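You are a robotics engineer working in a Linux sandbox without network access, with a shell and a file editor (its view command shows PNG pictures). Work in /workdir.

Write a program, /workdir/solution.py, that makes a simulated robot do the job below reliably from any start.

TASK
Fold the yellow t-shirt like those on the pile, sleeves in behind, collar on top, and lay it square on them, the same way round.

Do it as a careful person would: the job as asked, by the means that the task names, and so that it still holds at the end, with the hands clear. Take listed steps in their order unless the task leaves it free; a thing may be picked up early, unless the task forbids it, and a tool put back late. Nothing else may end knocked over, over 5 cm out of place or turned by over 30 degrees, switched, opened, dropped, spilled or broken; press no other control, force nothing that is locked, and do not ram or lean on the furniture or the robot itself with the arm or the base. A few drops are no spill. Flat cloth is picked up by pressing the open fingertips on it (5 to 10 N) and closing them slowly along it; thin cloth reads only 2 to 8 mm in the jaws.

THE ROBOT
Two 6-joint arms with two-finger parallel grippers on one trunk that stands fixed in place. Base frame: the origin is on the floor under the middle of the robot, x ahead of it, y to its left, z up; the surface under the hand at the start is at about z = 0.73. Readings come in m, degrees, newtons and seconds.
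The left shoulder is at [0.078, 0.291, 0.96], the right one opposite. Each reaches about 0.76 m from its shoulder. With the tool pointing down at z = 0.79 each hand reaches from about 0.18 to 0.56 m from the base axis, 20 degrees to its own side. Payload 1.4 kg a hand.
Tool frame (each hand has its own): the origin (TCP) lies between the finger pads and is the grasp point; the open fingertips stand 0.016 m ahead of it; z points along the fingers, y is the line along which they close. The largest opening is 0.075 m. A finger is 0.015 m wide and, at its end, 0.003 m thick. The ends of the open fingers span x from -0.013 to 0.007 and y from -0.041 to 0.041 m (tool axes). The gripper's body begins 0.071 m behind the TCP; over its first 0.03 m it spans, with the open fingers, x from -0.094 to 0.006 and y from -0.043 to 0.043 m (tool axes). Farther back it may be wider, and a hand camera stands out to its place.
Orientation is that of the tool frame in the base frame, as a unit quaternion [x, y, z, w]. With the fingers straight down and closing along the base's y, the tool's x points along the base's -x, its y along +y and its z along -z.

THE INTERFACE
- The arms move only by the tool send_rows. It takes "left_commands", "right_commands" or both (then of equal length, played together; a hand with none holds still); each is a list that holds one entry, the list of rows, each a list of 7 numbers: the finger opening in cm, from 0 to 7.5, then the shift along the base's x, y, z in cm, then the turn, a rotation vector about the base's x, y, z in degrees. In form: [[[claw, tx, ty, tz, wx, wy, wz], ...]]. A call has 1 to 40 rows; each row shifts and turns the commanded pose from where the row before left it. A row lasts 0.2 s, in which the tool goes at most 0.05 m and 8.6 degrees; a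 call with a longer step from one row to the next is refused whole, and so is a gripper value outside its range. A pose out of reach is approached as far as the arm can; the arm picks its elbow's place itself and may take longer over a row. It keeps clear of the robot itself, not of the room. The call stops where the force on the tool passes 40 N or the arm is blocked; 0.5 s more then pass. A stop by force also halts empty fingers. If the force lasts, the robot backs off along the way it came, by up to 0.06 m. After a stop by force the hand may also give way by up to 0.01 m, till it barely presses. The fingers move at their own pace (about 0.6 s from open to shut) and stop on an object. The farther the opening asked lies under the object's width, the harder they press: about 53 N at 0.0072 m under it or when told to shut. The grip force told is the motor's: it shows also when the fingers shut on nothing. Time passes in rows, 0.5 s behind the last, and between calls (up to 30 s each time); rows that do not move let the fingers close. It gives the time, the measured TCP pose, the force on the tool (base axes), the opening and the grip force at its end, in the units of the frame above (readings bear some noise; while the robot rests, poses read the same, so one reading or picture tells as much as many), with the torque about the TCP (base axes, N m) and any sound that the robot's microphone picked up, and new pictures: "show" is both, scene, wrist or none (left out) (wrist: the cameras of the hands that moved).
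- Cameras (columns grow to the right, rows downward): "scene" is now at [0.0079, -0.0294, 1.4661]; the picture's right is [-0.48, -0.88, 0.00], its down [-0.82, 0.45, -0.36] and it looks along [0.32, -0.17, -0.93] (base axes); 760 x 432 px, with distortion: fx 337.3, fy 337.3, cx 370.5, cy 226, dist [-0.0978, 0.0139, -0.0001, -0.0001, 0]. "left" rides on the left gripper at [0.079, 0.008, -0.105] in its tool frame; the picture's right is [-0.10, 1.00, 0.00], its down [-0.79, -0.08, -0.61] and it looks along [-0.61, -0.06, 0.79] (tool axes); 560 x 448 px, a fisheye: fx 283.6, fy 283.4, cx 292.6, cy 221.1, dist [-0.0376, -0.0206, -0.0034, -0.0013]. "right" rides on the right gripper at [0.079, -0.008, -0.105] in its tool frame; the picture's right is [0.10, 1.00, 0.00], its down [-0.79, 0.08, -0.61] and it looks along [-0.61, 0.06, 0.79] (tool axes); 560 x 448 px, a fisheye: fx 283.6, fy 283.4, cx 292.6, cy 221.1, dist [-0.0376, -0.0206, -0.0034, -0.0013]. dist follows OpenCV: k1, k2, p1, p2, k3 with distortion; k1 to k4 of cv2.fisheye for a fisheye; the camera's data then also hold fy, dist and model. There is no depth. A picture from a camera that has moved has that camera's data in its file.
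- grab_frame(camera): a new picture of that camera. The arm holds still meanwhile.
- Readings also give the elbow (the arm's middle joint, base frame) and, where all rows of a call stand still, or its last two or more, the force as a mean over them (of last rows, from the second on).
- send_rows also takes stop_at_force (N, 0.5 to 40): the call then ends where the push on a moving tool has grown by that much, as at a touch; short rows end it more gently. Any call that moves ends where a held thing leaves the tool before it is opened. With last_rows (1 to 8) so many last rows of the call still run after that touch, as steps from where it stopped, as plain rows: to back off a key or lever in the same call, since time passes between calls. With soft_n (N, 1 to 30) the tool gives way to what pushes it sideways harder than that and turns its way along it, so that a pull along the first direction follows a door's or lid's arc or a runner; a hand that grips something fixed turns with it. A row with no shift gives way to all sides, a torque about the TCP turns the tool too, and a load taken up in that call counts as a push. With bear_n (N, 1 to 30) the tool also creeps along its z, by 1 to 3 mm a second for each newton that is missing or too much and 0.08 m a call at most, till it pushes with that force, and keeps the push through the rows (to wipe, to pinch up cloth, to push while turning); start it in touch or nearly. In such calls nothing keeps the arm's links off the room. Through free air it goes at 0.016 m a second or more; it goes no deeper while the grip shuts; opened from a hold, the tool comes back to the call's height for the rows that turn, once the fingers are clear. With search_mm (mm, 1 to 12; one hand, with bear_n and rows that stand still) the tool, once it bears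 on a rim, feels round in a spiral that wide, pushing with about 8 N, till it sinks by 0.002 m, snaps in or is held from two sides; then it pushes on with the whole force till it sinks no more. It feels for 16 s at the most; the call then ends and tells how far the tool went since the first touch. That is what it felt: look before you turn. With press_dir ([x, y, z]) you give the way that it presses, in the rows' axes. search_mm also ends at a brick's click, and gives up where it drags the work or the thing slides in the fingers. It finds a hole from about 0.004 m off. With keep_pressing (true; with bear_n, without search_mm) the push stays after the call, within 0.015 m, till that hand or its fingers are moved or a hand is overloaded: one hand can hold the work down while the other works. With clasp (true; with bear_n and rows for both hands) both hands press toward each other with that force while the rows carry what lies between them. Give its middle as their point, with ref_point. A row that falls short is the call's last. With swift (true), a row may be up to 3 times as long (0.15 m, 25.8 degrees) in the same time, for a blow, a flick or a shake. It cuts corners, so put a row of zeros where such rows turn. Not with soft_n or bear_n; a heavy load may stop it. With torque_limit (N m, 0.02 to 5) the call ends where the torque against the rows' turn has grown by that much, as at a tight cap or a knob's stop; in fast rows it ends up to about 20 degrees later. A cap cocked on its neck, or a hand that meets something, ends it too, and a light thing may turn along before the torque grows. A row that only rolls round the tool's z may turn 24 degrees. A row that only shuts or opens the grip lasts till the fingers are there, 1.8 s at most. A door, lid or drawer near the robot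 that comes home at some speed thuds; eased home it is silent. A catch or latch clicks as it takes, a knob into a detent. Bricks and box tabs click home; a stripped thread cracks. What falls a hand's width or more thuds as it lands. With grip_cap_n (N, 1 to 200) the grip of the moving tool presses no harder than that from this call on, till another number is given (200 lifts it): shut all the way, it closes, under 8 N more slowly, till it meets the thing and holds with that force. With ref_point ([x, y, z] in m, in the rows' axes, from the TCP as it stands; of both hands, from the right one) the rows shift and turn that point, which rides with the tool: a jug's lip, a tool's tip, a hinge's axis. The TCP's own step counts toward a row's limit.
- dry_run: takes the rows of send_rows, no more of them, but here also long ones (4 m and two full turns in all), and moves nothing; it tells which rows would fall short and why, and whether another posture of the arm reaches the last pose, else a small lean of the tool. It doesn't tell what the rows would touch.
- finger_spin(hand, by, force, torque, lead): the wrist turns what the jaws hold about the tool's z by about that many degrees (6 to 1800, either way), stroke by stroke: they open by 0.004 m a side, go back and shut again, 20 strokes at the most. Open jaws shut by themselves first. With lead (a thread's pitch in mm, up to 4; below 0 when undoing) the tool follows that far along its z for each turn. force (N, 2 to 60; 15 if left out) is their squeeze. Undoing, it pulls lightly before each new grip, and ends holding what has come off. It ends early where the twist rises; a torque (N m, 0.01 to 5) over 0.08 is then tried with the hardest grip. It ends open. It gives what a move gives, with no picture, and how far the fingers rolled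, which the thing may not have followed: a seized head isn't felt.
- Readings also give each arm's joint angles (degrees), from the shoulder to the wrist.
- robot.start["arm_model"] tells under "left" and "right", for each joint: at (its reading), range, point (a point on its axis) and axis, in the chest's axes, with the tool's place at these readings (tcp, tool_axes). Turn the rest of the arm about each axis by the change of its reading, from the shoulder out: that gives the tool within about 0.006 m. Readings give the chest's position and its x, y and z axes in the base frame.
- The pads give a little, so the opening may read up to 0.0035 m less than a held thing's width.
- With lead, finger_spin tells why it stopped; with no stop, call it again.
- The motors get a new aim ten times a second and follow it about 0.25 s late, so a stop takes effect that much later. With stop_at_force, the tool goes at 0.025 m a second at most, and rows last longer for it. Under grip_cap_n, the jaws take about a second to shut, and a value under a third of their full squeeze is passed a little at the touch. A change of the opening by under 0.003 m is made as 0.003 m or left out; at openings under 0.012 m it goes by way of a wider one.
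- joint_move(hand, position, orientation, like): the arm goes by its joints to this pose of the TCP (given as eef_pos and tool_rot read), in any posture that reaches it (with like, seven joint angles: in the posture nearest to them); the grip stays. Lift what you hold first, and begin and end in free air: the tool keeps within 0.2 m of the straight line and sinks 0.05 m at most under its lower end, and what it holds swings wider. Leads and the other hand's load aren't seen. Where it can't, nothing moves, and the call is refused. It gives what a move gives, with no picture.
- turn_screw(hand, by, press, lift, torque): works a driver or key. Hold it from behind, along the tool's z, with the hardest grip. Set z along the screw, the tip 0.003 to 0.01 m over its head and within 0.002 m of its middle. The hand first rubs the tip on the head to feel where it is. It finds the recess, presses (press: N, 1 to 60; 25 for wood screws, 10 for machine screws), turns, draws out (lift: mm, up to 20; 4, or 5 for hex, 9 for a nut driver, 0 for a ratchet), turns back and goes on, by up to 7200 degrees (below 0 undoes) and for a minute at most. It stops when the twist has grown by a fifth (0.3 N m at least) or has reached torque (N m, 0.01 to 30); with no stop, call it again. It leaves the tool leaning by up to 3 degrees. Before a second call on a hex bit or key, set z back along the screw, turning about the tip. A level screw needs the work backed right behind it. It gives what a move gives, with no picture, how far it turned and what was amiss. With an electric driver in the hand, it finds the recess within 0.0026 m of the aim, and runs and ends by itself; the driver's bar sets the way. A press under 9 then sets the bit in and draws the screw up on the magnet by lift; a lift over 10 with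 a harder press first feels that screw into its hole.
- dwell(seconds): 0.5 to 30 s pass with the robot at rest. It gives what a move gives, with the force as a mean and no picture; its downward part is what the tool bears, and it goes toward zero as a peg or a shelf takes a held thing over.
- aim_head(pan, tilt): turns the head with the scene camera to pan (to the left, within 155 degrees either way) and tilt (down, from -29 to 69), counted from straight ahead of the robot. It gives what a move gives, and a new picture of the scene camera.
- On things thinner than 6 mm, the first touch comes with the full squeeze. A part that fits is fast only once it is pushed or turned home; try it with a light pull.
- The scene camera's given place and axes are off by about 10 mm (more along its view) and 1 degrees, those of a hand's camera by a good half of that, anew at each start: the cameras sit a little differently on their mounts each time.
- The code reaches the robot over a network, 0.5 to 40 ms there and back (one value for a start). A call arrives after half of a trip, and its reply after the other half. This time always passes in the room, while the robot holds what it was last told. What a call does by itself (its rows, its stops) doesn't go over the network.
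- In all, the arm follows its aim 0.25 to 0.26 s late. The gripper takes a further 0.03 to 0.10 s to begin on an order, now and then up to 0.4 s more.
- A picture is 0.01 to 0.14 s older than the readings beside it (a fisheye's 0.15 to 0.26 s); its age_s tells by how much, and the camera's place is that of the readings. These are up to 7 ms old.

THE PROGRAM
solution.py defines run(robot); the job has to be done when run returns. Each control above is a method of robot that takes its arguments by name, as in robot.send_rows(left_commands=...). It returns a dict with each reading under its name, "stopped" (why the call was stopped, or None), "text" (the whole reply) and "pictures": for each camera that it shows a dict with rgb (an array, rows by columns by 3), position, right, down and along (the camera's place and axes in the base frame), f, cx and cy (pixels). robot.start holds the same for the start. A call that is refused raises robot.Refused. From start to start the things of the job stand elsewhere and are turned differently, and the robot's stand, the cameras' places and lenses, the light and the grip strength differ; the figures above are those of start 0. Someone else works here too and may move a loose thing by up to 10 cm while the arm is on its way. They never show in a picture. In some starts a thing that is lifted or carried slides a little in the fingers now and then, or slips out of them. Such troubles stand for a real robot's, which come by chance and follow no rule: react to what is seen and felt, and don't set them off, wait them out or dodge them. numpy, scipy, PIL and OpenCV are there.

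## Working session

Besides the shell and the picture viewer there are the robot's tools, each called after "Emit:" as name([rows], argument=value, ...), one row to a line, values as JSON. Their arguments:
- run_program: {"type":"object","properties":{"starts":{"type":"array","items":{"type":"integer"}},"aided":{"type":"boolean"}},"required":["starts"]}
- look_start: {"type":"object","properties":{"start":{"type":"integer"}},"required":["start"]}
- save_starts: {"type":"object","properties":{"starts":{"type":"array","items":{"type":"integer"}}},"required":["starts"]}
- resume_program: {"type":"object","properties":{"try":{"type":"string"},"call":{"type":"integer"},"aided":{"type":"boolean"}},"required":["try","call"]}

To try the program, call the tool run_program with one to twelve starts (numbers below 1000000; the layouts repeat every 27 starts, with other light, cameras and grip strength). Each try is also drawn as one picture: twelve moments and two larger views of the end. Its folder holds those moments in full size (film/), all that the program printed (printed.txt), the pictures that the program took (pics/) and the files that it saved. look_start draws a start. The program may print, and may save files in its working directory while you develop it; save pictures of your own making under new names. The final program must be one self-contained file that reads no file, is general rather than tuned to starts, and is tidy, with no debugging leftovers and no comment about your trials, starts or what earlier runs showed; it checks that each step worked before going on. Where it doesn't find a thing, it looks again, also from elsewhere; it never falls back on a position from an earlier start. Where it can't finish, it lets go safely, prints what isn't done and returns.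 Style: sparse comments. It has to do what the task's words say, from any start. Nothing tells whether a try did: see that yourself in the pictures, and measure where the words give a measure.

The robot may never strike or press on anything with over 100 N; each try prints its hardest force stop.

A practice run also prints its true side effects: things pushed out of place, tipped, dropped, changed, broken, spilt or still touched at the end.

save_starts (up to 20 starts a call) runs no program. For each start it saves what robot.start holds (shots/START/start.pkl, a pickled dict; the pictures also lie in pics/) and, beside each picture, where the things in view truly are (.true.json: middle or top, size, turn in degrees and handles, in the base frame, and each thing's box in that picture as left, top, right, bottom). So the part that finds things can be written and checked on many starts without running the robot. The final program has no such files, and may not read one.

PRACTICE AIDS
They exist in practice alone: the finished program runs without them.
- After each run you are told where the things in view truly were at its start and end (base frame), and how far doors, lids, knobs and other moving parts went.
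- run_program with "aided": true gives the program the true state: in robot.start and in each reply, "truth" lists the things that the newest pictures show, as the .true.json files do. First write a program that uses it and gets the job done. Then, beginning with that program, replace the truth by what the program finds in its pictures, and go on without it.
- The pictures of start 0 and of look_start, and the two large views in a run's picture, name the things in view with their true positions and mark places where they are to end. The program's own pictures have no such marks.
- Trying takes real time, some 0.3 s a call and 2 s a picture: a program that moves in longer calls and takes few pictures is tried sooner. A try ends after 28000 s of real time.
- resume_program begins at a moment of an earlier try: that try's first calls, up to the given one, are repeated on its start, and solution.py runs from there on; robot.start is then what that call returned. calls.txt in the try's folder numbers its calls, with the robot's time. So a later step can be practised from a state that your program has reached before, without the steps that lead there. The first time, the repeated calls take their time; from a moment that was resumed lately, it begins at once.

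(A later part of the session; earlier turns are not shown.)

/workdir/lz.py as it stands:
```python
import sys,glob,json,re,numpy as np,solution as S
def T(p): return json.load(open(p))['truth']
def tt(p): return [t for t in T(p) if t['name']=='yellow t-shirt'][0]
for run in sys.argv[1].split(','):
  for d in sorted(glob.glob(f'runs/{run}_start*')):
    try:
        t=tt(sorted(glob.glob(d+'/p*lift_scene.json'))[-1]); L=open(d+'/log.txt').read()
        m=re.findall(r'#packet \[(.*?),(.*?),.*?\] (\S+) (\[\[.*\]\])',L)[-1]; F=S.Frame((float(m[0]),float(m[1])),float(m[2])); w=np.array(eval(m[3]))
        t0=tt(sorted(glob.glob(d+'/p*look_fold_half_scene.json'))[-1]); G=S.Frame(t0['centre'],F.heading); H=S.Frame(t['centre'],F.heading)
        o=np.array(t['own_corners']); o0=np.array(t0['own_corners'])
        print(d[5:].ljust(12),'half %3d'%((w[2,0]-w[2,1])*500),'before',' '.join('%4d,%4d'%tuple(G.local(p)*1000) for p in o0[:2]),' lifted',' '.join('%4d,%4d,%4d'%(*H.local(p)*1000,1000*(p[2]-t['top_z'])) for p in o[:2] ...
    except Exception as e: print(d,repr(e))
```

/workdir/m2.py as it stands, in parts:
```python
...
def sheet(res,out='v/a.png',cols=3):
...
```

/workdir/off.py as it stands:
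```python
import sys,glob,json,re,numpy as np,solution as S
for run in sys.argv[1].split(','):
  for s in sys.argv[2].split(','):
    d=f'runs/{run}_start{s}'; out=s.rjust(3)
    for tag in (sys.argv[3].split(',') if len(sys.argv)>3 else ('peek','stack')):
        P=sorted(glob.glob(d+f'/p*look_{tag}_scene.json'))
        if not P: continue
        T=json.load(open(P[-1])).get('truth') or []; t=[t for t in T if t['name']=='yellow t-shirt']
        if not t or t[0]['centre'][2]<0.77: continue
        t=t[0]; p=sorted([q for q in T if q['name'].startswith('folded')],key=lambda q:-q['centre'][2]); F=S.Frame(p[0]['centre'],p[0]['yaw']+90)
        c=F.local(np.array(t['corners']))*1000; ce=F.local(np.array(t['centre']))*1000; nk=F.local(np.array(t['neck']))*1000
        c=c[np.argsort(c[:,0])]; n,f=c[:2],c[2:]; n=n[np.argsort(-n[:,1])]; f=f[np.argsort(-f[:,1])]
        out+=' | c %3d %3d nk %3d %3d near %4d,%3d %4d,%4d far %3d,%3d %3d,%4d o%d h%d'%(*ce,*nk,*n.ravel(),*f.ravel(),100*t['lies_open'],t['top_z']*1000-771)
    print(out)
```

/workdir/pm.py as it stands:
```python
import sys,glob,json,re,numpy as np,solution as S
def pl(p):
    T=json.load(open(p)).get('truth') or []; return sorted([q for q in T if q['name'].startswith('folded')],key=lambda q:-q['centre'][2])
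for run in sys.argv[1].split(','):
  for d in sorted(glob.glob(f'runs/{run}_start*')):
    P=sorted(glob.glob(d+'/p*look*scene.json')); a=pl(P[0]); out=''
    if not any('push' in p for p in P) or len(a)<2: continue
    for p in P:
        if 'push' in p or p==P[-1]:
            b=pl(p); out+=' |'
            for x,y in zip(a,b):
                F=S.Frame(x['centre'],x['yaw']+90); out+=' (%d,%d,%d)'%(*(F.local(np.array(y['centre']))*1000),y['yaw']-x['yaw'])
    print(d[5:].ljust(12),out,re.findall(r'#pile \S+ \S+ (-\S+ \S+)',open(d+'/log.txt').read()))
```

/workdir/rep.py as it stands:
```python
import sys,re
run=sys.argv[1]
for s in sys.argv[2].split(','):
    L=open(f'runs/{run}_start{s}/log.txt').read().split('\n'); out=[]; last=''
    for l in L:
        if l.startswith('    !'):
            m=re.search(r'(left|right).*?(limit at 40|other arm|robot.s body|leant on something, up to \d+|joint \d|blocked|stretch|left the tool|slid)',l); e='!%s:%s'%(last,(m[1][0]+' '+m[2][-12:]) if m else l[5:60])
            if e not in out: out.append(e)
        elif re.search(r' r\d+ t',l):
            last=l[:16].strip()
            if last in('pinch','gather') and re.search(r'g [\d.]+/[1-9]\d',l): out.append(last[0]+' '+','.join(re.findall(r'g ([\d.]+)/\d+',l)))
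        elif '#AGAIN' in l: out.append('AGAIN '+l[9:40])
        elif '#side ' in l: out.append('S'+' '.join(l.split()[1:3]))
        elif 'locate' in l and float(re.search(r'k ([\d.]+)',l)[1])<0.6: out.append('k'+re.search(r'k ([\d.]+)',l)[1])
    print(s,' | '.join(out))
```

Emit:
run_program(starts=[2,4,16,18,20,23,12,0,9,19,7,13], aided=true)

```text
start 2: the program ran to its end; ended at 174 s after 56 calls; force stops 0; side effects: none; picture: runs/039_start2/film.png
truly, at the start (base frame, m): yellow t-shirt middle [0.426, 0.018, 0.732], its own corners (two of the hem, then the upper outer ends) [[0.195, 0.125, 0.732], [0.255, -0.17, 0.732], [0.57, -0.188, 0.733], [0.479, 0.263, 0.733]], the middle of its top edge [0.602, 0.053, 0.732], 100% lying open; checked towel middle [0.306, -0.391, 0.752], its own corners [[0.275, -0.285, 0.731], [0.234, -0.354, 0.731], [0.371, -0.509, 0.731], [0.386, -0.335, 0.737]], 22% lying open; folded yellow t-shirt middle [0.348, 0.448, 0.76], turned -83.0 degrees; folded yellow t-shirt middle [0.342, 0.455, 0.74], turned -86.0 degrees
truly, at the end (base frame, m): yellow t-shirt middle [0.349, 0.433, 0.786], its own corners (two of the hem, then the upper outer ends) [[0.395, 0.489, 0.779], [0.423, 0.434, 0.781], [0.376, 0.424, 0.789], [0.366, 0.433, 0.788]], the middle of its top edge [0.456, 0.449, 0.771], 27% lying open; checked towel middle [0.306, -0.391, 0.752], its own corners [[0.275, -0.285, 0.731], [0.234, -0.354, 0.731], [0.371, -0.509, 0.731], [0.386, -0.335, 0.737]], 22% lying open; folded yellow t-shirt middle [0.356, 0.438, 0.76], turned -79.0 degrees; folded yellow t-shirt middle [0.349, 0.443, 0.74], turned -81.0 degrees; teal tray middle [0.572, -0.41, 0.742], turned -90.0 degrees
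truly, parts that move: door lever turns from 0 (shut) to 40 (open) degrees: -0 at the start, -0 to -0 on the way, -0 at the end

start 4: the program ran to its end; ended at 142 s after 48 calls; force stops 0; side effects: none; picture: runs/039_start4/film.png
truly, at the start (base frame, m): yellow t-shirt middle [0.401, -0.084, 0.732], its own corners (two of the hem, then the upper outer ends) [[0.202, 0.074, 0.732], [0.19, -0.227, 0.732], [0.493, -0.318, 0.733], [0.51, 0.142, 0.733]], the middle of its top edge [0.581, -0.091, 0.732], 100% lying open; folded yellow t-shirt middle [0.351, 0.29, 0.76], turned -82.0 degrees; folded yellow t-shirt middle [0.344, 0.297, 0.74], turned -85.0 degrees; checked towel middle [0.256, -0.541, 0.752], its own corners [[0.225, -0.435, 0.731], [0.184, -0.504, 0.731], [0.321, -0.659, 0.731], [0.336, -0.485, 0.737]], 22% lying open; teal tray middle [0.522, -0.56, 0.742], turned -90.0 degrees
truly, at the end (base frame, m): yellow t-shirt middle [0.345, 0.287, 0.785], its own corners (two of the hem, then the upper outer ends) [[0.399, 0.341, 0.775], [0.387, 0.246, 0.778], [0.391, 0.302, 0.772], [0.404, 0.326, 0.775]], the middle of its top edge [0.452, 0.296, 0.772], 33% lying open; folded yellow t-shirt middle [0.351, 0.29, 0.76], turned -82.0 degrees; folded yellow t-shirt middle [0.344, 0.297, 0.74], turned -85.0 degrees; checked towel middle [0.256, -0.541, 0.752], its own corners [[0.225, -0.435, 0.731], [0.184, -0.504, 0.731], [0.321, -0.659, 0.731], [0.336, -0.485, 0.737]], 22% lying open
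truly, parts that move: second window handle turns from 0 (shut) to 90 (open) degrees: 0 at the start, 0 to 0 on the way, 0 at the end

start 16: the program ran to its end; ended at 158 s after 48 calls; force stops 0; side effects: none; picture: runs/039_start16/film.png
truly, at the start (base frame, m): yellow t-shirt middle [0.466, -0.034, 0.732], its own corners (two of the hem, then the upper outer ends) [[0.271, 0.129, 0.732], [0.251, -0.171, 0.732], [0.551, -0.271, 0.733], [0.582, 0.188, 0.733]], the middle of its top edge [0.646, -0.047, 0.732], 100% lying open; folded yellow t-shirt middle [0.321, 0.321, 0.76], turned -82.0 degrees; folded yellow t-shirt middle [0.314, 0.328, 0.74], turned -85.0 degrees; checked towel middle [0.306, -0.491, 0.752], its own corners [[0.275, -0.385, 0.731], [0.234, -0.454, 0.731], [0.371, -0.609, 0.731], [0.386, -0.435, 0.737]], 22% lying open
truly, at the end (base frame, m): yellow t-shirt middle [0.312, 0.32, 0.784], its own corners (two of the hem, then the upper outer ends) [[0.371, 0.38, 0.773], [0.377, 0.271, 0.776], [0.368, 0.361, 0.781], [0.362, 0.292, 0.778]], the middle of its top edge [0.42, 0.345, 0.772], 30% lying open; folded yellow t-shirt middle [0.321, 0.321, 0.76], turned -82.0 degrees; folded yellow t-shirt middle [0.314, 0.328, 0.74], turned -85.0 degrees; checked towel middle [0.306, -0.491, 0.752], its own corners [[0.275, -0.385, 0.731], [0.234, -0.454, 0.731], [0.371, -0.609, 0.731], [0.386, -0.435, 0.737]], 22% lying open

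start 18: the program ran to its end; ended at 151 s after 49 calls; force stops 0; side effects: none; picture: runs/039_start18/film.png
truly, at the start (base frame, m): yellow t-shirt middle [0.462, -0.008, 0.732], its own corners (two of the hem, then the upper outer ends) [[0.252, 0.137, 0.732], [0.261, -0.164, 0.732], [0.569, -0.235, 0.733], [0.556, 0.225, 0.733]], the middle of its top edge [0.642, -0.003, 0.732], 100% lying open; folded yellow t-shirt middle [0.346, 0.38, 0.76], turned -74.0 degrees; folded yellow t-shirt middle [0.339, 0.387, 0.74], turned -77.0 degrees; checked towel middle [0.307, -0.441, 0.752], its own corners [[0.275, -0.335, 0.731], [0.234, -0.404, 0.731], [0.371, -0.558, 0.731], [0.386, -0.385, 0.737]], 22% lying open
truly, at the end (base frame, m): yellow t-shirt middle [0.342, 0.373, 0.784], its own corners (two of the hem, then the upper outer ends) [[0.384, 0.428, 0.779], [0.413, 0.367, 0.775], [0.376, 0.397, 0.776], [0.355, 0.397, 0.794]], the middle of its top edge [0.447, 0.392, 0.772], 30% lying open; folded yellow t-shirt middle [0.347, 0.378, 0.76], turned -75.0 degrees; checked towel middle [0.307, -0.441, 0.752], its own corners [[0.275, -0.335, 0.731], [0.234, -0.404, 0.731], [0.371, -0.558, 0.731], [0.386, -0.385, 0.737]], 22% lying open; folded yellow t-shirt middle [0.339, 0.385, 0.74], turned -78.0 degrees; teal tray middle [0.572, -0.46, 0.742], turned -90.0 degrees
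truly, parts that move: second window handle turns from 0 (shut) to 90 (open) degrees: 0 at the start, 0 to 0 on the way, 0 at the end

start 20: the program ran to its end; ended at 142 s after 48 calls; force stops 0; side effects: none; picture: runs/039_start20/film.png
truly, at the start (base frame, m): yellow t-shirt middle [0.406, -0.05, 0.732], its own corners (two of the hem, then the upper outer ends) [[0.213, 0.116, 0.732], [0.19, -0.184, 0.732], [0.489, -0.287, 0.733], [0.524, 0.172, 0.733]], the middle of its top edge [0.585, -0.063, 0.732], 100% lying open; folded yellow t-shirt middle [0.316, 0.335, 0.76], turned -79.0 degrees; folded yellow t-shirt middle [0.309, 0.341, 0.74], turned -81.0 degrees; checked towel middle [0.256, -0.491, 0.752], its own corners [[0.225, -0.385, 0.731], [0.184, -0.454, 0.731], [0.321, -0.609, 0.731], [0.336, -0.435, 0.737]], 22% lying open
truly, at the end (base frame, m): yellow t-shirt middle [0.309, 0.336, 0.784], its own corners (two of the hem, then the upper outer ends) [[0.366, 0.4, 0.776], [0.366, 0.325, 0.778], [0.349, 0.371, 0.78], [0.367, 0.304, 0.781]], the middle of its top edge [0.417, 0.343, 0.772], 28% lying open; folded yellow t-shirt middle [0.316, 0.334, 0.76], turned -79.0 degrees; folded yellow t-shirt middle [0.309, 0.341, 0.74], turned -81.0 degrees; checked towel middle [0.256, -0.491, 0.752], its own corners [[0.225, -0.385, 0.731], [0.184, -0.454, 0.731], [0.321, -0.609, 0.731], [0.336, -0.435, 0.737]], 22% lying open; teal tray middle [0.522, -0.51, 0.742], turned -90.0 degrees
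truly, parts that move: second window handle turns from 0 (shut) to 90 (open) degrees: 0 at the start, 0 to 0 on the way, 0 at the end

start 23: the program ran to its end; ended at 139 s after 48 calls; force stops 0; side effects: none; picture: runs/039_start23/film.png
truly, at the start (base frame, m): yellow t-shirt middle [0.424, -0.065, 0.732], its own corners (two of the hem, then the upper outer ends) [[0.209, 0.071, 0.732], [0.23, -0.23, 0.732], [0.541, -0.287, 0.733], [0.508, 0.172, 0.733]], the middle of its top edge [0.603, -0.052, 0.732], 100% lying open; checked towel middle [0.256, -0.491, 0.752], its own corners [[0.225, -0.385, 0.731], [0.184, -0.454, 0.731], [0.321, -0.609, 0.731], [0.336, -0.435, 0.737]], 22% lying open; folded yellow t-shirt middle [0.396, 0.335, 0.76], turned -92.0 degrees; folded yellow t-shirt middle [0.39, 0.339, 0.74], turned -95.0 degrees; teal tray middle [0.522, -0.51, 0.742], turned -90.0 degrees
truly, at the end (base frame, m): yellow t-shirt middle [0.386, 0.331, 0.785], its own corners (two of the hem, then the upper outer ends) [[0.452, 0.409, 0.776], [0.439, 0.279, 0.776], [0.443, 0.349, 0.786], [0.432, 0.32, 0.778]], the middle of its top edge [0.493, 0.316, 0.773], 31% lying open; folded yellow t-shirt middle [0.396, 0.334, 0.76], turned -92.0 degrees; folded yellow t-shirt middle [0.39, 0.339, 0.74], turned -95.0 degrees; checked towel middle [0.256, -0.491, 0.752], its own corners [[0.225, -0.385, 0.731], [0.184, -0.454, 0.731], [0.321, -0.609, 0.731], [0.336, -0.435, 0.737]], 22% lying open; teal tray middle [0.522, -0.51, 0.742], turned -90.0 degrees
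truly, parts that move: second window handle turns from 0 (shut) to 90 (open) degrees: 0 at the start, 0 to 0 on the way, 0 at the end

start 12: the program ran to its end; ended at 183 s after 56 calls; force stops 0; side effects: none; picture: runs/039_start12/film.png
truly, at the start (base frame, m): yellow t-shirt middle [0.406, 0.053, 0.732], its own corners (two of the hem, then the upper outer ends) [[0.195, 0.195, 0.732], [0.208, -0.106, 0.732], [0.517, -0.173, 0.733], [0.497, 0.287, 0.733]], the middle of its top edge [0.586, 0.061, 0.732], 100% lying open; checked towel middle [0.256, -0.341, 0.752], its own corners [[0.225, -0.235, 0.731], [0.184, -0.304, 0.731], [0.321, -0.459, 0.731], [0.336, -0.285, 0.737]], 22% lying open; folded yellow t-shirt middle [0.414, 0.509, 0.76], turned -110.0 degrees; folded yellow t-shirt middle [0.406, 0.515, 0.74], turned -113.0 degrees
truly, at the end (base frame, m): yellow t-shirt middle [0.392, 0.467, 0.783], its own corners (two of the hem, then the upper outer ends) [[0.45, 0.499, 0.776], [0.426, 0.422, 0.777], [0.443, 0.451, 0.772], [0.442, 0.43, 0.779]], the middle of its top edge [0.5, 0.435, 0.765], 31% lying open; checked towel middle [0.256, -0.341, 0.752], its own corners [[0.225, -0.235, 0.731], [0.184, -0.304, 0.731], [0.321, -0.459, 0.731], [0.336, -0.285, 0.737]], 22% lying open; teal tray middle [0.522, -0.36, 0.742], turned -90.0 degrees; folded yellow t-shirt middle [0.393, 0.481, 0.74], turned -108.0 degrees
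truly, parts that move: second window handle turns from 0 (shut) to 90 (open) degrees: 0 at the start, 0 to 0 on the way, 0 at the end

start 0: the program ran to its end; ended at 181 s after 60 calls; force stops 1, the hardest at 40 N; side effects: none; picture: runs/039_start0/film.png
truly, at the start (base frame, m): yellow t-shirt middle [0.416, -0.025, 0.732], its own corners (two of the hem, then the upper outer ends) [[0.218, 0.134, 0.732], [0.204, -0.167, 0.732], [0.507, -0.26, 0.733], [0.527, 0.2, 0.733]], the middle of its top edge [0.596, -0.033, 0.732], 100% lying open; checked towel middle [0.256, -0.441, 0.752], its own corners [[0.225, -0.335, 0.731], [0.184, -0.404, 0.731], [0.321, -0.559, 0.731], [0.336, -0.385, 0.737]], 22% lying open; folded yellow t-shirt middle [0.483, 0.358, 0.76], turned -74.0 degrees; folded yellow t-shirt middle [0.475, 0.364, 0.74], turned -77.0 degrees; teal tray middle [0.522, -0.46, 0.742], turned -90.0 degrees
truly, at the end (base frame, m): yellow t-shirt middle [0.485, 0.346, 0.784], its own corners (two of the hem, then the upper outer ends) [[0.519, 0.432, 0.777], [0.553, 0.301, 0.78], [0.541, 0.37, 0.782], [0.538, 0.34, 0.777]], the middle of its top edge [0.564, 0.354, 0.772], 30% lying open; checked towel middle [0.256, -0.441, 0.752], its own corners [[0.225, -0.335, 0.731], [0.184, -0.404, 0.731], [0.321, -0.559, 0.731], [0.336, -0.385, 0.737]], 22% lying open; folded yellow t-shirt middle [0.499, 0.347, 0.76], turned -78.0 degrees; folded yellow t-shirt middle [0.495, 0.337, 0.74], turned -83.0 degrees; teal tray middle [0.522, -0.46, 0.742], turned -90.0 degrees
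truly, parts that move: second window handle turns from 0 (shut) to 90 (open) degrees: 0 at the start, 0 to 0 on the way, 0 at the end

start 9: the program ran to its end; ended at 157 s after 52 calls; force stops 0; side effects: none; picture: runs/039_start9/film.png
truly, at the start (base frame, m): yellow t-shirt middle [0.455, -0.098, 0.732], its own corners (two of the hem, then the upper outer ends) [[0.229, 0.019, 0.732], [0.275, -0.279, 0.732], [0.59, -0.31, 0.733], [0.519, 0.145, 0.733]], the middle of its top edge [0.633, -0.071, 0.732], 100% lying open; folded yellow t-shirt middle [0.529, 0.25, 0.76], turned -74.0 degrees; folded yellow t-shirt middle [0.521, 0.256, 0.74], turned -77.0 degrees; checked towel middle [0.306, -0.541, 0.752], its own corners [[0.275, -0.435, 0.731], [0.234, -0.504, 0.731], [0.371, -0.659, 0.731], [0.386, -0.485, 0.737]], 22% lying open
truly, at the end (base frame, m): yellow t-shirt middle [0.522, 0.218, 0.785], its own corners (two of the hem, then the upper outer ends) [[0.581, 0.267, 0.772], [0.559, 0.184, 0.78], [0.58, 0.245, 0.776], [0.578, 0.219, 0.772]], the middle of its top edge [0.636, 0.229, 0.772], 32% lying open; folded yellow t-shirt middle [0.535, 0.22, 0.76], turned -85.0 degrees; folded yellow t-shirt middle [0.529, 0.225, 0.74], turned -88.0 degrees; checked towel middle [0.306, -0.541, 0.752], its own corners [[0.275, -0.435, 0.731], [0.234, -0.504, 0.731], [0.371, -0.659, 0.731], [0.386, -0.485, 0.737]], 22% lying open
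truly, parts that move: second window handle turns from 0 (shut) to 90 (open) degrees: 0 at the start, 0 to 0 on the way, 0 at the end

start 19: the program ran to its end; ended at 160 s after 52 calls; force stops 0; side effects: none; picture: runs/039_start19/film.png
truly, at the start (base frame, m): yellow t-shirt middle [0.409, 0.01, 0.732], its own corners (two of the hem, then the upper outer ends) [[0.198, 0.152, 0.732], [0.21, -0.149, 0.732], [0.519, -0.216, 0.733], [0.501, 0.244, 0.733]], the middle of its top edge [0.589, 0.017, 0.732], 100% lying open; checked towel middle [0.256, -0.441, 0.752], its own corners [[0.225, -0.335, 0.731], [0.184, -0.404, 0.731], [0.321, -0.559, 0.731], [0.336, -0.385, 0.737]], 22% lying open; folded yellow t-shirt middle [0.468, 0.353, 0.76], turned -84.0 degrees; folded yellow t-shirt middle [0.462, 0.359, 0.74], turned -86.0 degrees
truly, at the end (base frame, m): yellow t-shirt middle [0.46, 0.323, 0.784], its own corners (two of the hem, then the upper outer ends) [[0.52, 0.359, 0.781], [0.511, 0.302, 0.781], [0.523, 0.339, 0.772], [0.524, 0.292, 0.784]], the middle of its top edge [0.566, 0.313, 0.772], 31% lying open; folded yellow t-shirt middle [0.47, 0.324, 0.76], turned -92.0 degrees; checked towel middle [0.256, -0.441, 0.752], its own corners [[0.225, -0.335, 0.731], [0.184, -0.404, 0.731], [0.321, -0.559, 0.731], [0.336, -0.385, 0.737]], 22% lying open; folded yellow t-shirt middle [0.464, 0.329, 0.74], turned -94.0 degrees; teal tray middle [0.522, -0.46, 0.742], turned -90.0 degrees
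truly, parts that move: second window handle turns from 0 (shut) to 90 (open) degrees: 0 at the start, 0 to 0 on the way, 0 at the end

start 7: the program ran to its end; ended at 147 s after 48 calls; force stops 0; side effects: none; picture: runs/039_start7/film.png
truly, at the start (base frame, m): yellow t-shirt middle [0.492, -0.072, 0.732], its own corners (two of the hem, then the upper outer ends) [[0.271, 0.054, 0.732], [0.306, -0.245, 0.732], [0.619, -0.289, 0.733], [0.565, 0.169, 0.733]], the middle of its top edge [0.671, -0.051, 0.732], 100% lying open; checked towel middle [0.356, -0.492, 0.752], its own corners [[0.325, -0.385, 0.731], [0.284, -0.454, 0.731], [0.421, -0.609, 0.731], [0.436, -0.435, 0.737]], 22% lying open; folded yellow t-shirt middle [0.512, 0.317, 0.76], turned -104.0 degrees; folded yellow t-shirt middle [0.505, 0.323, 0.74], turned -107.0 degrees
truly, at the end (base frame, m): yellow t-shirt middle [0.506, 0.308, 0.783], its own corners (two of the hem, then the upper outer ends) [[0.571, 0.359, 0.776], [0.549, 0.272, 0.779], [0.567, 0.326, 0.781], [0.554, 0.275, 0.778]], the middle of its top edge [0.611, 0.275, 0.767], 31% lying open; checked towel middle [0.356, -0.492, 0.752], its own corners [[0.325, -0.385, 0.731], [0.284, -0.454, 0.731], [0.421, -0.609, 0.731], [0.436, -0.435, 0.737]], 22% lying open; folded yellow t-shirt middle [0.512, 0.317, 0.76], turned -104.0 degrees; folded yellow t-shirt middle [0.505, 0.323, 0.74], turned -107.0 degrees
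truly, parts that move: door lever turns from 0 (shut) to 40 (open) degrees: -0 at the start, -0 to -0 on the way, -0 at the end

start 13: the program ran to its end; ended at 148 s after 49 calls; force stops 0; side effects: none; picture: runs/039_start13/film.png
truly, at the start (base frame, m): yellow t-shirt middle [0.381, -0.046, 0.732], its own corners (two of the hem, then the upper outer ends) [[0.178, 0.107, 0.732], [0.174, -0.194, 0.733], [0.479, -0.278, 0.733], [0.485, 0.183, 0.733]], the middle of its top edge [0.561, -0.048, 0.732], 100% lying open; checked towel middle [0.306, -0.441, 0.752], its own corners [[0.275, -0.335, 0.731], [0.234, -0.404, 0.731], [0.371, -0.559, 0.731], [0.386, -0.385, 0.737]], 22% lying open; folded yellow t-shirt middle [0.394, 0.434, 0.76], turned -121.0 degrees; folded yellow t-shirt middle [0.385, 0.444, 0.74], turned -124.0 degrees; teal tray middle [0.572, -0.46, 0.742], turned -90.0 degrees
truly, at the end (base frame, m): yellow t-shirt middle [0.38, 0.433, 0.784], its own corners (two of the hem, then the upper outer ends) [[0.449, 0.443, 0.782], [0.397, 0.38, 0.779], [0.457, 0.416, 0.785], [0.437, 0.408, 0.772]], the middle of its top edge [0.465, 0.359, 0.772], 32% lying open; folded yellow t-shirt middle [0.393, 0.432, 0.76], turned -121.0 degrees; checked towel middle [0.306, -0.441, 0.752], its own corners [[0.275, -0.335, 0.731], [0.234, -0.404, 0.731], [0.371, -0.559, 0.731], [0.386, -0.385, 0.737]], 22% lying open; folded yellow t-shirt middle [0.385, 0.442, 0.74], turned -124.0 degrees; teal tray middle [0.572, -0.46, 0.742], turned -90.0 degrees
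truly, parts that move: second window handle turns from 0 (shut) to 90 (open) degrees: 0 at the start, 0 to 0 on the way, 0 at the end
```

```bash
cd /workdir; S=2,4,16,18,20,23,12,0,9,19,7,13; python3 rep.py 039 $S; python3 off.py 039 $S stack; python3 hs.py 039 1; python3 lz.py 039; python3 pm.py 039; grep -H "#top\|#returned" runs/039_start*/log.txt | cut -c6-; cat runs/039_start*/printed.txt; python3 pp.py 039 $S look_fold_half_scene,look_stack_scene,inspect_left
```

```text
2 S-1 left | p 4.3 | S1 right | p 3.7 | p 7.7,7.8 | g 8.0,7.4
4 S1 right | p 2.8 | p 4.3 | S-1 left | p 3.7 | p 7.7,6.8 | g 7.7,8.7
16 S1 right | p 3.9 | S-1 left | p 4.1 | p 3.4 | p 7.3,7.1 | g 8.2,8.2
18 S1 right | p 2.9 | p 3.9 | S-1 left | p 3.3 | p 6.7,6.7 | g 6.3,6.1
20 S1 right | p 3.1 | S-1 left | p 3.4 | p 7.1,6.8 | g 7.8,7.5
23 S1 right | p 4.2 | p 4.0 | S-1 left | p 2.4 | p 6.6,6.8 | g 7.5,8.1
12 S-1 left | p 3.5 | p 3.8 | S1 right | p 3.8 | p 3.8 | p 7.7,6.4 | g 7.4,8.3
0 S1 right | p 4.0 | S-1 left | p 7.5,6.6 | !gather:l limit at 40 | g 7.9,8.9
9 S1 right | p 4.2 | S-1 left | p 3.8 | p 7.6,6.8 | g 8.4,7.2
19 S-1 left | p 3.6 | p 3.7 | S1 right | p 4.4 | p 3.7 | p 7.1,6.6 | g 6.5,7.8
7 S1 right | p 3.5 | S-1 left | p 6.7,6.7 | g 7.7,8.0
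13 S1 right | p 4.1 | S-1 left | p 4.7 | p 3.4 | p 7.4,6.8 | g 7.9,7.4
  2 | c  -7  -6 nk  99 -11 near  -97, 60  -81, -86 far  95, 61  95, -86 o27 h42
  4 | c  -6  -2 nk 100  -8 near  -78, 91  -93, -88 far  75, 93  75,-105 o33 h45
 16 | c  -9   0 nk 101   9 near  -90, 80  -94, -82 far  83, 95  94, -87 o30 h42
 18 | c  -6  -3 nk 100 -12 near -100, 65  -80, -90 far  69, 90 102, -87 o30 h37
 20 | c  -6   3 nk 100 -10 near  -87, 85 -105, -60 far  87, 84  94, -86 o28 h40
 23 | c  -9  -3 nk  97 -14 near  -91, 83  -84, -92 far  86, 82  84,-108 o31 h43
 12 | c  -6 -15 nk 105 -21 near  -91, 72  -98, -86 far  89, 74  97, -94 o31 h40
  0 | c -13  -2 nk  66 -11 near  -99, 75  -98, -85 far  78, 84  89, -92 o30 h42
  9 | c -13   0 nk 101   0 near  -94, 83  -99, -83 far  84, 94  85, -95 o32 h42
 19 | c  -9  -1 nk  96  -7 near  -99, 78  -98, -77 far  73, 92  82,-101 o31 h41
  7 | c  -3 -10 nk 106 -16 near  -94, 67  -81, -93 far  81, 85 101,-101 o31 h40
 13 | c -11  -5 nk  99 -25 near -105, 72  -98, -78 far  82, 89  82,-108 o32 h41
039_start0       1   150   171     1    41     5    -6   299    17   285   -25     0   152   193   136    75   140   -58     0    -4
039_start12     -1   170   175    -6    32     0   -28   306    25   291   -25     4   156   205   137    48   143   -30     2     6
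039_start13      1   148   158    -1    16     1     3   305    45   281   -35     5   142   207   143    46   138   -38     6    -9
039_start16      1   161   158    -6    23     4   -16   300    25   292   -35     5   156   180   149    41   135   -66    -7     6
039_start18      1   158   159    -1    19    -1   -15   285     4   273    28   -10   145   184   143    45   157   -25     3   -12
039_start19     -1   161   156    -1    23     1   -12   294    30   301   -41     6   154   202   149    45   143   -15     4     1
039_start2      -1   153   146     0    13     0   -18   288   -17   282    -5    -1   145   149   147    45   161   -14     9     0
039_start20      1   147   157    -6    20    19     4   296    20   272   -22    -4   142   165   156    46   143   -25    -9    -9
039_start23      1   178   169    -7    42    -2   -39   294    20   289   -50     0   175   188   143    86   141   -46    -1     0
039_start4       1   159   202     0    44     4   -10   317    25   290    -9    -1   175   224   146    34   126   -53   -11    -9
039_start7       1   164   170    -3    26     5   -21   301    31   287   -22    -5   157   189   139    63   144   -24     4    -6
039_start9       1   158   181     0    21     7   -16   315    30   292    -9    -3   156   195   151    37   126   -32   -11     2
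039          first  hemW   shW   hLu   hLv   hRu   hRv   sRu   sRv   sLu   sLv    nk nearW  farW   pLu   pLv   pRu   pRv  fold    nk
n=9              1   158   169    -2    28     4   -13   301    24   285   -20    -1   156   192   145    53   139   -41    -3    -4
                 0     8    13     3    10     6    12     9    10     7    21     5    11    15     5    16     9    14     6     6
n=3             -1   161   159    -3    23     0   -19   296    12   291   -23     3   152   185   144    46   149   -20     5     2
                 0     6    12     2     7     1     6     7    21     8    14     3     4    25     5     1     8     7     3     3
039_start0   half  94 before   47,  79   60, -54  lifted   42,  69, -27   55, -48, -47  cz -47
039_start12  half  93 before   43,  47   50, -31  lifted   43,  41, -42   40, -29, -54  cz -49
039_start13  half  89 before   53,  44   44, -40  lifted   46,  43, -31   37, -35, -54  cz -48
039_start16  half  91 before   67,  45   56, -63  lifted   60,  42, -33   53, -47, -29  cz -42
039_start18  half  90 before   54,  44   71, -25  lifted   52,  46, -41   61, -29, -58  cz -41
039_start19  half  90 before   58,  44   52, -16  lifted   56,  35, -50   48, -16, -57  cz -48
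039_start2   half  89 before   60,  44   78, -14  lifted   54,  42, -43   71, -14, -48  cz -43
039_start20  half  83 before   68,  48   54, -22  lifted   62,  48, -40   48, -19, -58  cz -49
039_start23  half  96 before   62,  82   58, -49  lifted   54,  74, -26   53, -44, -43  cz -42
039_start4   half 101 before   64,  36   38, -50  lifted   58,  47, -48   27, -40, -42  cz -49
039_start7   half  96 before   44,  65   57, -21  lifted   40,  52, -27   51, -20, -48  cz -43
039_start9   half  91 before   61,  34   33, -34  lifted   58,  44, -39   23, -34, -46  cz -48
039_start0    | (1,-63,-9) (6,-64,-8) | (12,-14,-4) (13,-30,-6) | (12,-14,-4) (13,-30,-6) ['-0.060 -15.000']
039_start12   | (-4,-87,-5) (0,-90,-5) | (-2,-31,6) (1,-36,5) | (-2,-31,6) (1,-36,5) ['-0.090 -0.000']
039_start19   | (0,-26,-7) (0,-28,-8) | (-1,-29,-8) (0,-30,-8) ['-0.030 -10.000']
039_start2    | (2,-38,-8) (4,-41,-8) | (6,-10,4) (6,-12,5) | (6,-10,4) (6,-12,5) ['-0.030 -10.000']
039_start9    | (-2,-30,-11) (0,-32,-11) | (-2,-30,-11) (0,-32,-11) ['-0.030 -10.000']
039_start0/log.txt:  #top [-0.011,-0.007] 1.680
039_start0/log.txt:  #returned [0.012,-0.012] -3.575
039_start12/log.txt:  #top [-0.003,-0.02] -16.735
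039_start12/log.txt:  #returned [0.003,-0.028] 5.418
039_start13/log.txt:  #top [-0.012,-0.019] -9.069
039_start16/log.txt:  #top [-0.01,0.001] -5.779
039_start18/log.txt:  #top [-0.006,-0.009] 5.155
039_start19/log.txt:  #top [-0.012,-0.01] -4.453
039_start2/log.txt:  #top [-0.004,-0.01] -8.141
039_start2/log.txt:  #returned [0.011,-0.009] 3.768
039_start20/log.txt:  #top [-0.009,-0.004] -7.462
039_start23/log.txt:  #top [-0.01,-0.003] 0.575
039_start4/log.txt:  #top [-0.005,-0.002] 7.629
039_start7/log.txt:  #top [-0.003,-0.011] -0.849
039_start9/log.txt:  #top [-0.007,0.006] 11.248
```

View /workdir/v/a.png

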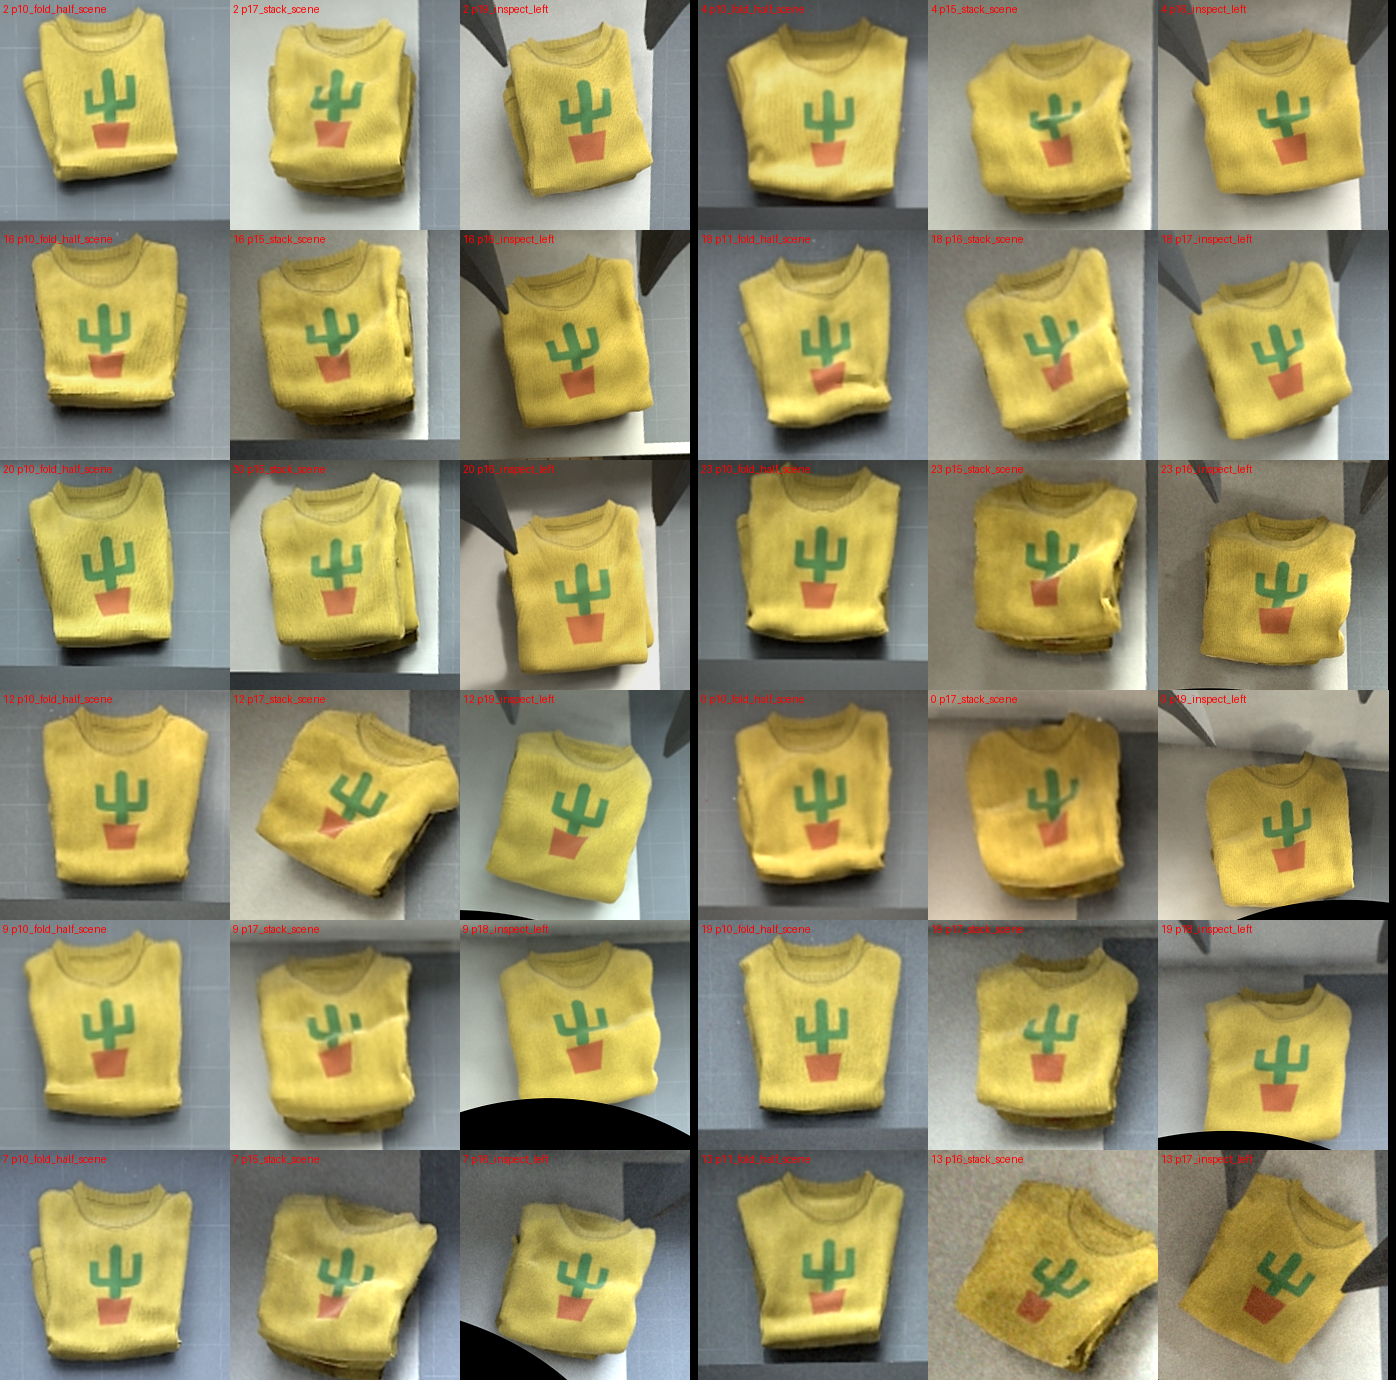

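```bash
cd /workdir && cp -r src src_039; awk '/^look_fold_half/{f=1} f' runs/039_start0/log.txt | cut -c1-230; python3 - <<'E'
import glob,lib
P=sorted(glob.glob('runs/039_start0/p1[3-9]*.png'))
lib.sheet(P,'v/b.png',cols=4,scale=0.7,crop=(0,0,560,432))
E
```

```text
look_fold_half   r1213 t95.5 | l 0.356 0.342 1.071 (0 49 0) e[-4,-2,-5] Fz -3 g 29.7/0 | r 0.368 -0.304 1.082 (0 50 0) e[-1,2,-3] Fz -4 g 29.7/0
  #truth corners [[0.237,-0.069],[0.43,-0.074],[0.403,0.118],[0.225,0.083]] own [[0.361,0.093],[0.376,-0.04],[0.375,0.029],[0.366,-0.007]] neck [0.432,0.019] top 0.770 pile [([0.483, 0.358], 16.0), ([0.475, 0.364], 13.0)]
  #length 0.220
  #effort (np.float64(4174.960649796403), 0, 0)
  #effort (np.float64(819.8983439545532), np.float64(0.06), np.float64(15.0))
  #pile [0.48,0.349,0.73] 15.020 -0.060 -15.000
push_pile        r1227 t104.4 | l 0.448 0.491 0.792 (104 1 -5) e[2,3,6] Fz 1 g 75.0/0
   locate l change [13,19] d [13,5,0] rot [0,-1,2] k 0.97 n 87
push_pile        r1233 t108.1 | l 0.475 0.379 0.733 (91 -10 -12) e[2,12,-1] Fz -1 g 46.9/0
push_pile        r1236 t109.8 | l 0.473 0.410 0.879 (90 -12 0) e[-1,-2,0] Fz -1 g 75.0/0
look_push_pile   r1240 t113.2 | l 0.348 0.326 1.080 (0 49 1) e[2,3,1] Fz 3 g 75.0/0 | r 0.369 -0.305 1.082 (0 50 0) e[0,1,-3] Fz 0 g 29.7/0
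  #truth corners [[0.237,-0.069],[0.43,-0.074],[0.403,0.118],[0.225,0.083]] own [[0.361,0.093],[0.376,-0.04],[0.375,0.029],[0.366,-0.007]] neck [0.432,0.019] top 0.770 pile [([0.502, 0.297], 7.0), ([0.496, 0.303], 5.0)]
  #effort (np.float64(353.6622954202594), 0, 0)
  #effort (np.float64(353.6622954202594), 0, 0)
  #pile [0.499,0.287,0.73] 6.965 0 0
stack            r1251 t119.6 | l 0.484 0.332 0.840 (5 25 -34) e[5,5,10] Fz 1 g 15.0/0 | r 0.516 0.252 0.838 (5 30 53) e[2,-3,2] Fz 1 g 14.7/0
   locate l change [-11,-10] d [3,-3,2] rot [-3,-3,2] k 0.95 n 233
   locate r change [3,-1] d [-6,-25,-2] rot [-3,1,-1] k 0.99 n 220
stack            r1253 t121.4 | l 0.454 0.349 0.911 (7 22 -34) e[-1,1,-8] Fz -2 g 15.0/0 | r 0.487 0.235 0.909 (5 26 48) e[5,-2,-14] Fz -2 g 14.7/0
  #packet [0.336,0.012,0.73] 0.948 [[0.089,-0.091],[0.095,-0.092],[0.094,-0.094],[0.094,-0.095],[0.097,-0.093]] 0.223
gather           r1259 t124.6 | l 0.323 0.091 0.790 (0 24 -12) e[3,-1,5] Fz 3 g 63.8/0 | r 0.348 -0.051 0.792 (1 28 13) e[2,0,2] Fz 1 g 64.3/0
   locate l change [-9,-26] d [5,-19,6] rot [-4,-2,4] k 0.85 n 278
   locate r change [6,3] d [-3,-21,0] rot [-3,0,-3] k 0.91 n 246
gather           r1274 t127.3 | l 0.325 0.109 0.735 (0 23 -9) e[-3,1,-1] Fz 1 g 63.8/0 | r 0.342 -0.043 0.745 (1 28 15) e[3,1,6] Fz 12 g 64.3/0
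gather           r1287 t128.2 | l 0.321 0.113 0.730 (0 22 -8) e[-7,4,-5] Fz 1 g 63.8/0 | r 0.342 -0.043 0.746 (1 28 15) e[3,1,0] Fz 5 g 64.3/0
gather           r1315 t129.9 | l 0.320 0.112 0.727 (1 23 -6) e[-8,33,2] Fz 3 g 42.6/1 | r 0.341 -0.040 0.743 (0 28 13) e[3,-26,2] Fz 1 g 40.9/0
    ! stopped in row 6 (left hand): the force on the tool passed its limit at 40 N (the readings are from after the stop); the commanded pose is now the measured one
gather           r1341 t131.7 | l 0.324 0.109 0.771 (0 23 -9) e[-4,0,-4] Fz -2 g 64.3/0 | r 0.332 -0.046 0.784 (0 26 15) e[-7,-1,-7] Fz -2 g 64.0/0
gather           r1352 t133.4 | l 0.326 0.108 0.729 (0 23 -6) e[-2,-1,1] Fz 1 g 64.3/0 | r 0.336 -0.045 0.744 (0 27 11) e[-3,0,0] Fz 1 g 64.0/0
gather           r1363 t134.3 | l 0.326 0.110 0.729 (0 23 -6) e[-2,1,0] Fz 4 g 64.2/0 | r 0.335 -0.045 0.743 (0 27 11) e[-4,0,-1] Fz 5 g 64.0/0
gather           r1434 t138.0 | l 0.327 0.079 0.728 (0 24 -12) e[-1,1,2] Fz 2 g 7.9/20 | r 0.341 -0.012 0.746 (1 29 19) e[3,3,6] Fz 5 g 8.9/15
lift             r1486 t140.4 | l 0.296 0.084 0.885 (0 23 -31) e[-3,3,-6] Fz -3 g 7.8/19 | r 0.305 -0.020 0.898 (0 27 37) e[-4,-3,-8] Fz -3 g 8.5/13
  #truth corners [[0.226,-0.067],[0.386,-0.064],[0.353,0.121],[0.216,0.095]] own [[0.329,0.09],[0.344,-0.028],[0.339,0.038],[0.334,0.005]] neck [0.381,0.022] top 0.928 pile [([0.502, 0.297], 7.0), ([0.496, 0.303], 5.0)]
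  #pile print 0.300 -8.146
stack            r1637 t147.1 | l 0.490 0.341 0.794 (6 24 -36) e[-2,-1,3] Fz 0 g 7.8/19 | r 0.515 0.254 0.803 (5 35 48) e[-3,2,8] Fz 2 g 8.4/13
stack            r1673 t149.7 | l 0.484 0.398 0.899 (8 22 -36) e[-1,-3,-9] Fz -2 g 30.1/0 | r 0.521 0.195 0.906 (4 34 47) e[-4,2,-17] Fz -2 g 29.5/0
look_peek        r1680 t153.1 | l 0.357 0.330 1.078 (0 50 0) e[3,0,0] Fz 0 g 30.1/0 | r 0.367 -0.300 1.082 (0 50 0) e[3,3,0] Fz 0 g 29.5/0
  #truth corners [[-0.095,-0.086],[0.089,-0.091],[0.079,0.086],[-0.096,0.076]] own [[0.036,0.075],[0.046,-0.057],[0.048,0.011],[0.039,-0.016]] neck [0.065,-0.01] top 0.821 pile [([0.502, 0.296], 7.0), ([0.496, 0.302], 4.0)]
smooth           r1754 t161.2 | l 0.492 0.378 0.891 (7 22 -36) e[-4,-6,-8] Fz -2 g 0.0/39 | r 0.525 0.213 0.885 (3 34 42) e[-6,1,-18] Fz -1 g 0.0/41
look_stack       r1760 t164.8 | l 0.356 0.329 1.077 (0 50 0) e[2,-1,-1] Fz -1 g 0.0/40 | r 0.366 -0.300 1.079 (0 49 0) e[1,3,-3] Fz 0 g 0.0/42
  #truth corners [[-0.098,-0.086],[0.089,-0.093],[0.079,0.084],[-0.1,0.076]] own [[0.037,0.075],[0.044,-0.06],[0.046,0.009],[0.038,-0.019]] neck [0.066,-0.011] top 0.813 pile [([0.502, 0.296], 7.0), ([0.496, 0.302], 4.0)]
  #top [-0.011,-0.007] 1.680
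push_pile        r1765 t169.1 | l 0.508 0.156 0.784 (-83 -6 19) e[0,-2,-4] Fz -1 g 35.2/0
push_pile        r1784 t172.2 | l 0.508 0.256 0.738 (-71 -3 29) e[-1,-9,-4] Fz -1 g 35.2/0
push_pile        r1794 t174.5 | l 0.531 0.219 0.885 (-71 -7 15) e[6,-3,7] Fz 0 g 47.3/0
look_push_pile   r1799 t177.3 | l 0.358 0.329 1.082 (0 50 0) e[4,-1,4] Fz 1 g 47.3/0 | r 0.365 -0.300 1.079 (0 49 0) e[1,3,-3] Fz 0 g 0.0/40
  #truth corners [[-0.099,-0.081],[0.089,-0.09],[0.079,0.088],[-0.101,0.08]] own [[0.037,0.079],[0.043,-0.056],[0.046,0.014],[0.037,-0.015]] neck [0.065,-0.007] top 0.813 pile [([0.499, 0.347], 12.0), ([0.495, 0.337], 7.0)]
  #returned [0.012,-0.012] -3.575
inspect          r1803 t179.4 | l 0.466 0.333 0.953 (13 4 -4) e[-4,-3,5] Fz -2 g 74.8/0
look_inspect     r1806 t181.4 | l 0.355 0.328 1.076 (0 49 0) e[1,-2,-2] Fz 2 g 74.8/0 | r 0.365 -0.300 1.079 (0 49 0) e[1,3,-3] Fz -0 g 0.0/41
  #truth corners [[-0.099,-0.081],[0.089,-0.09],[0.079,0.088],[-0.101,0.08]] own [[0.037,0.079],[0.043,-0.056],[0.046,0.014],[0.037,-0.015]] neck [0.065,-0.007] top 0.813 pile [([0.499, 0.347], 12.0), ([0.495, 0.337], 7.0)]
```

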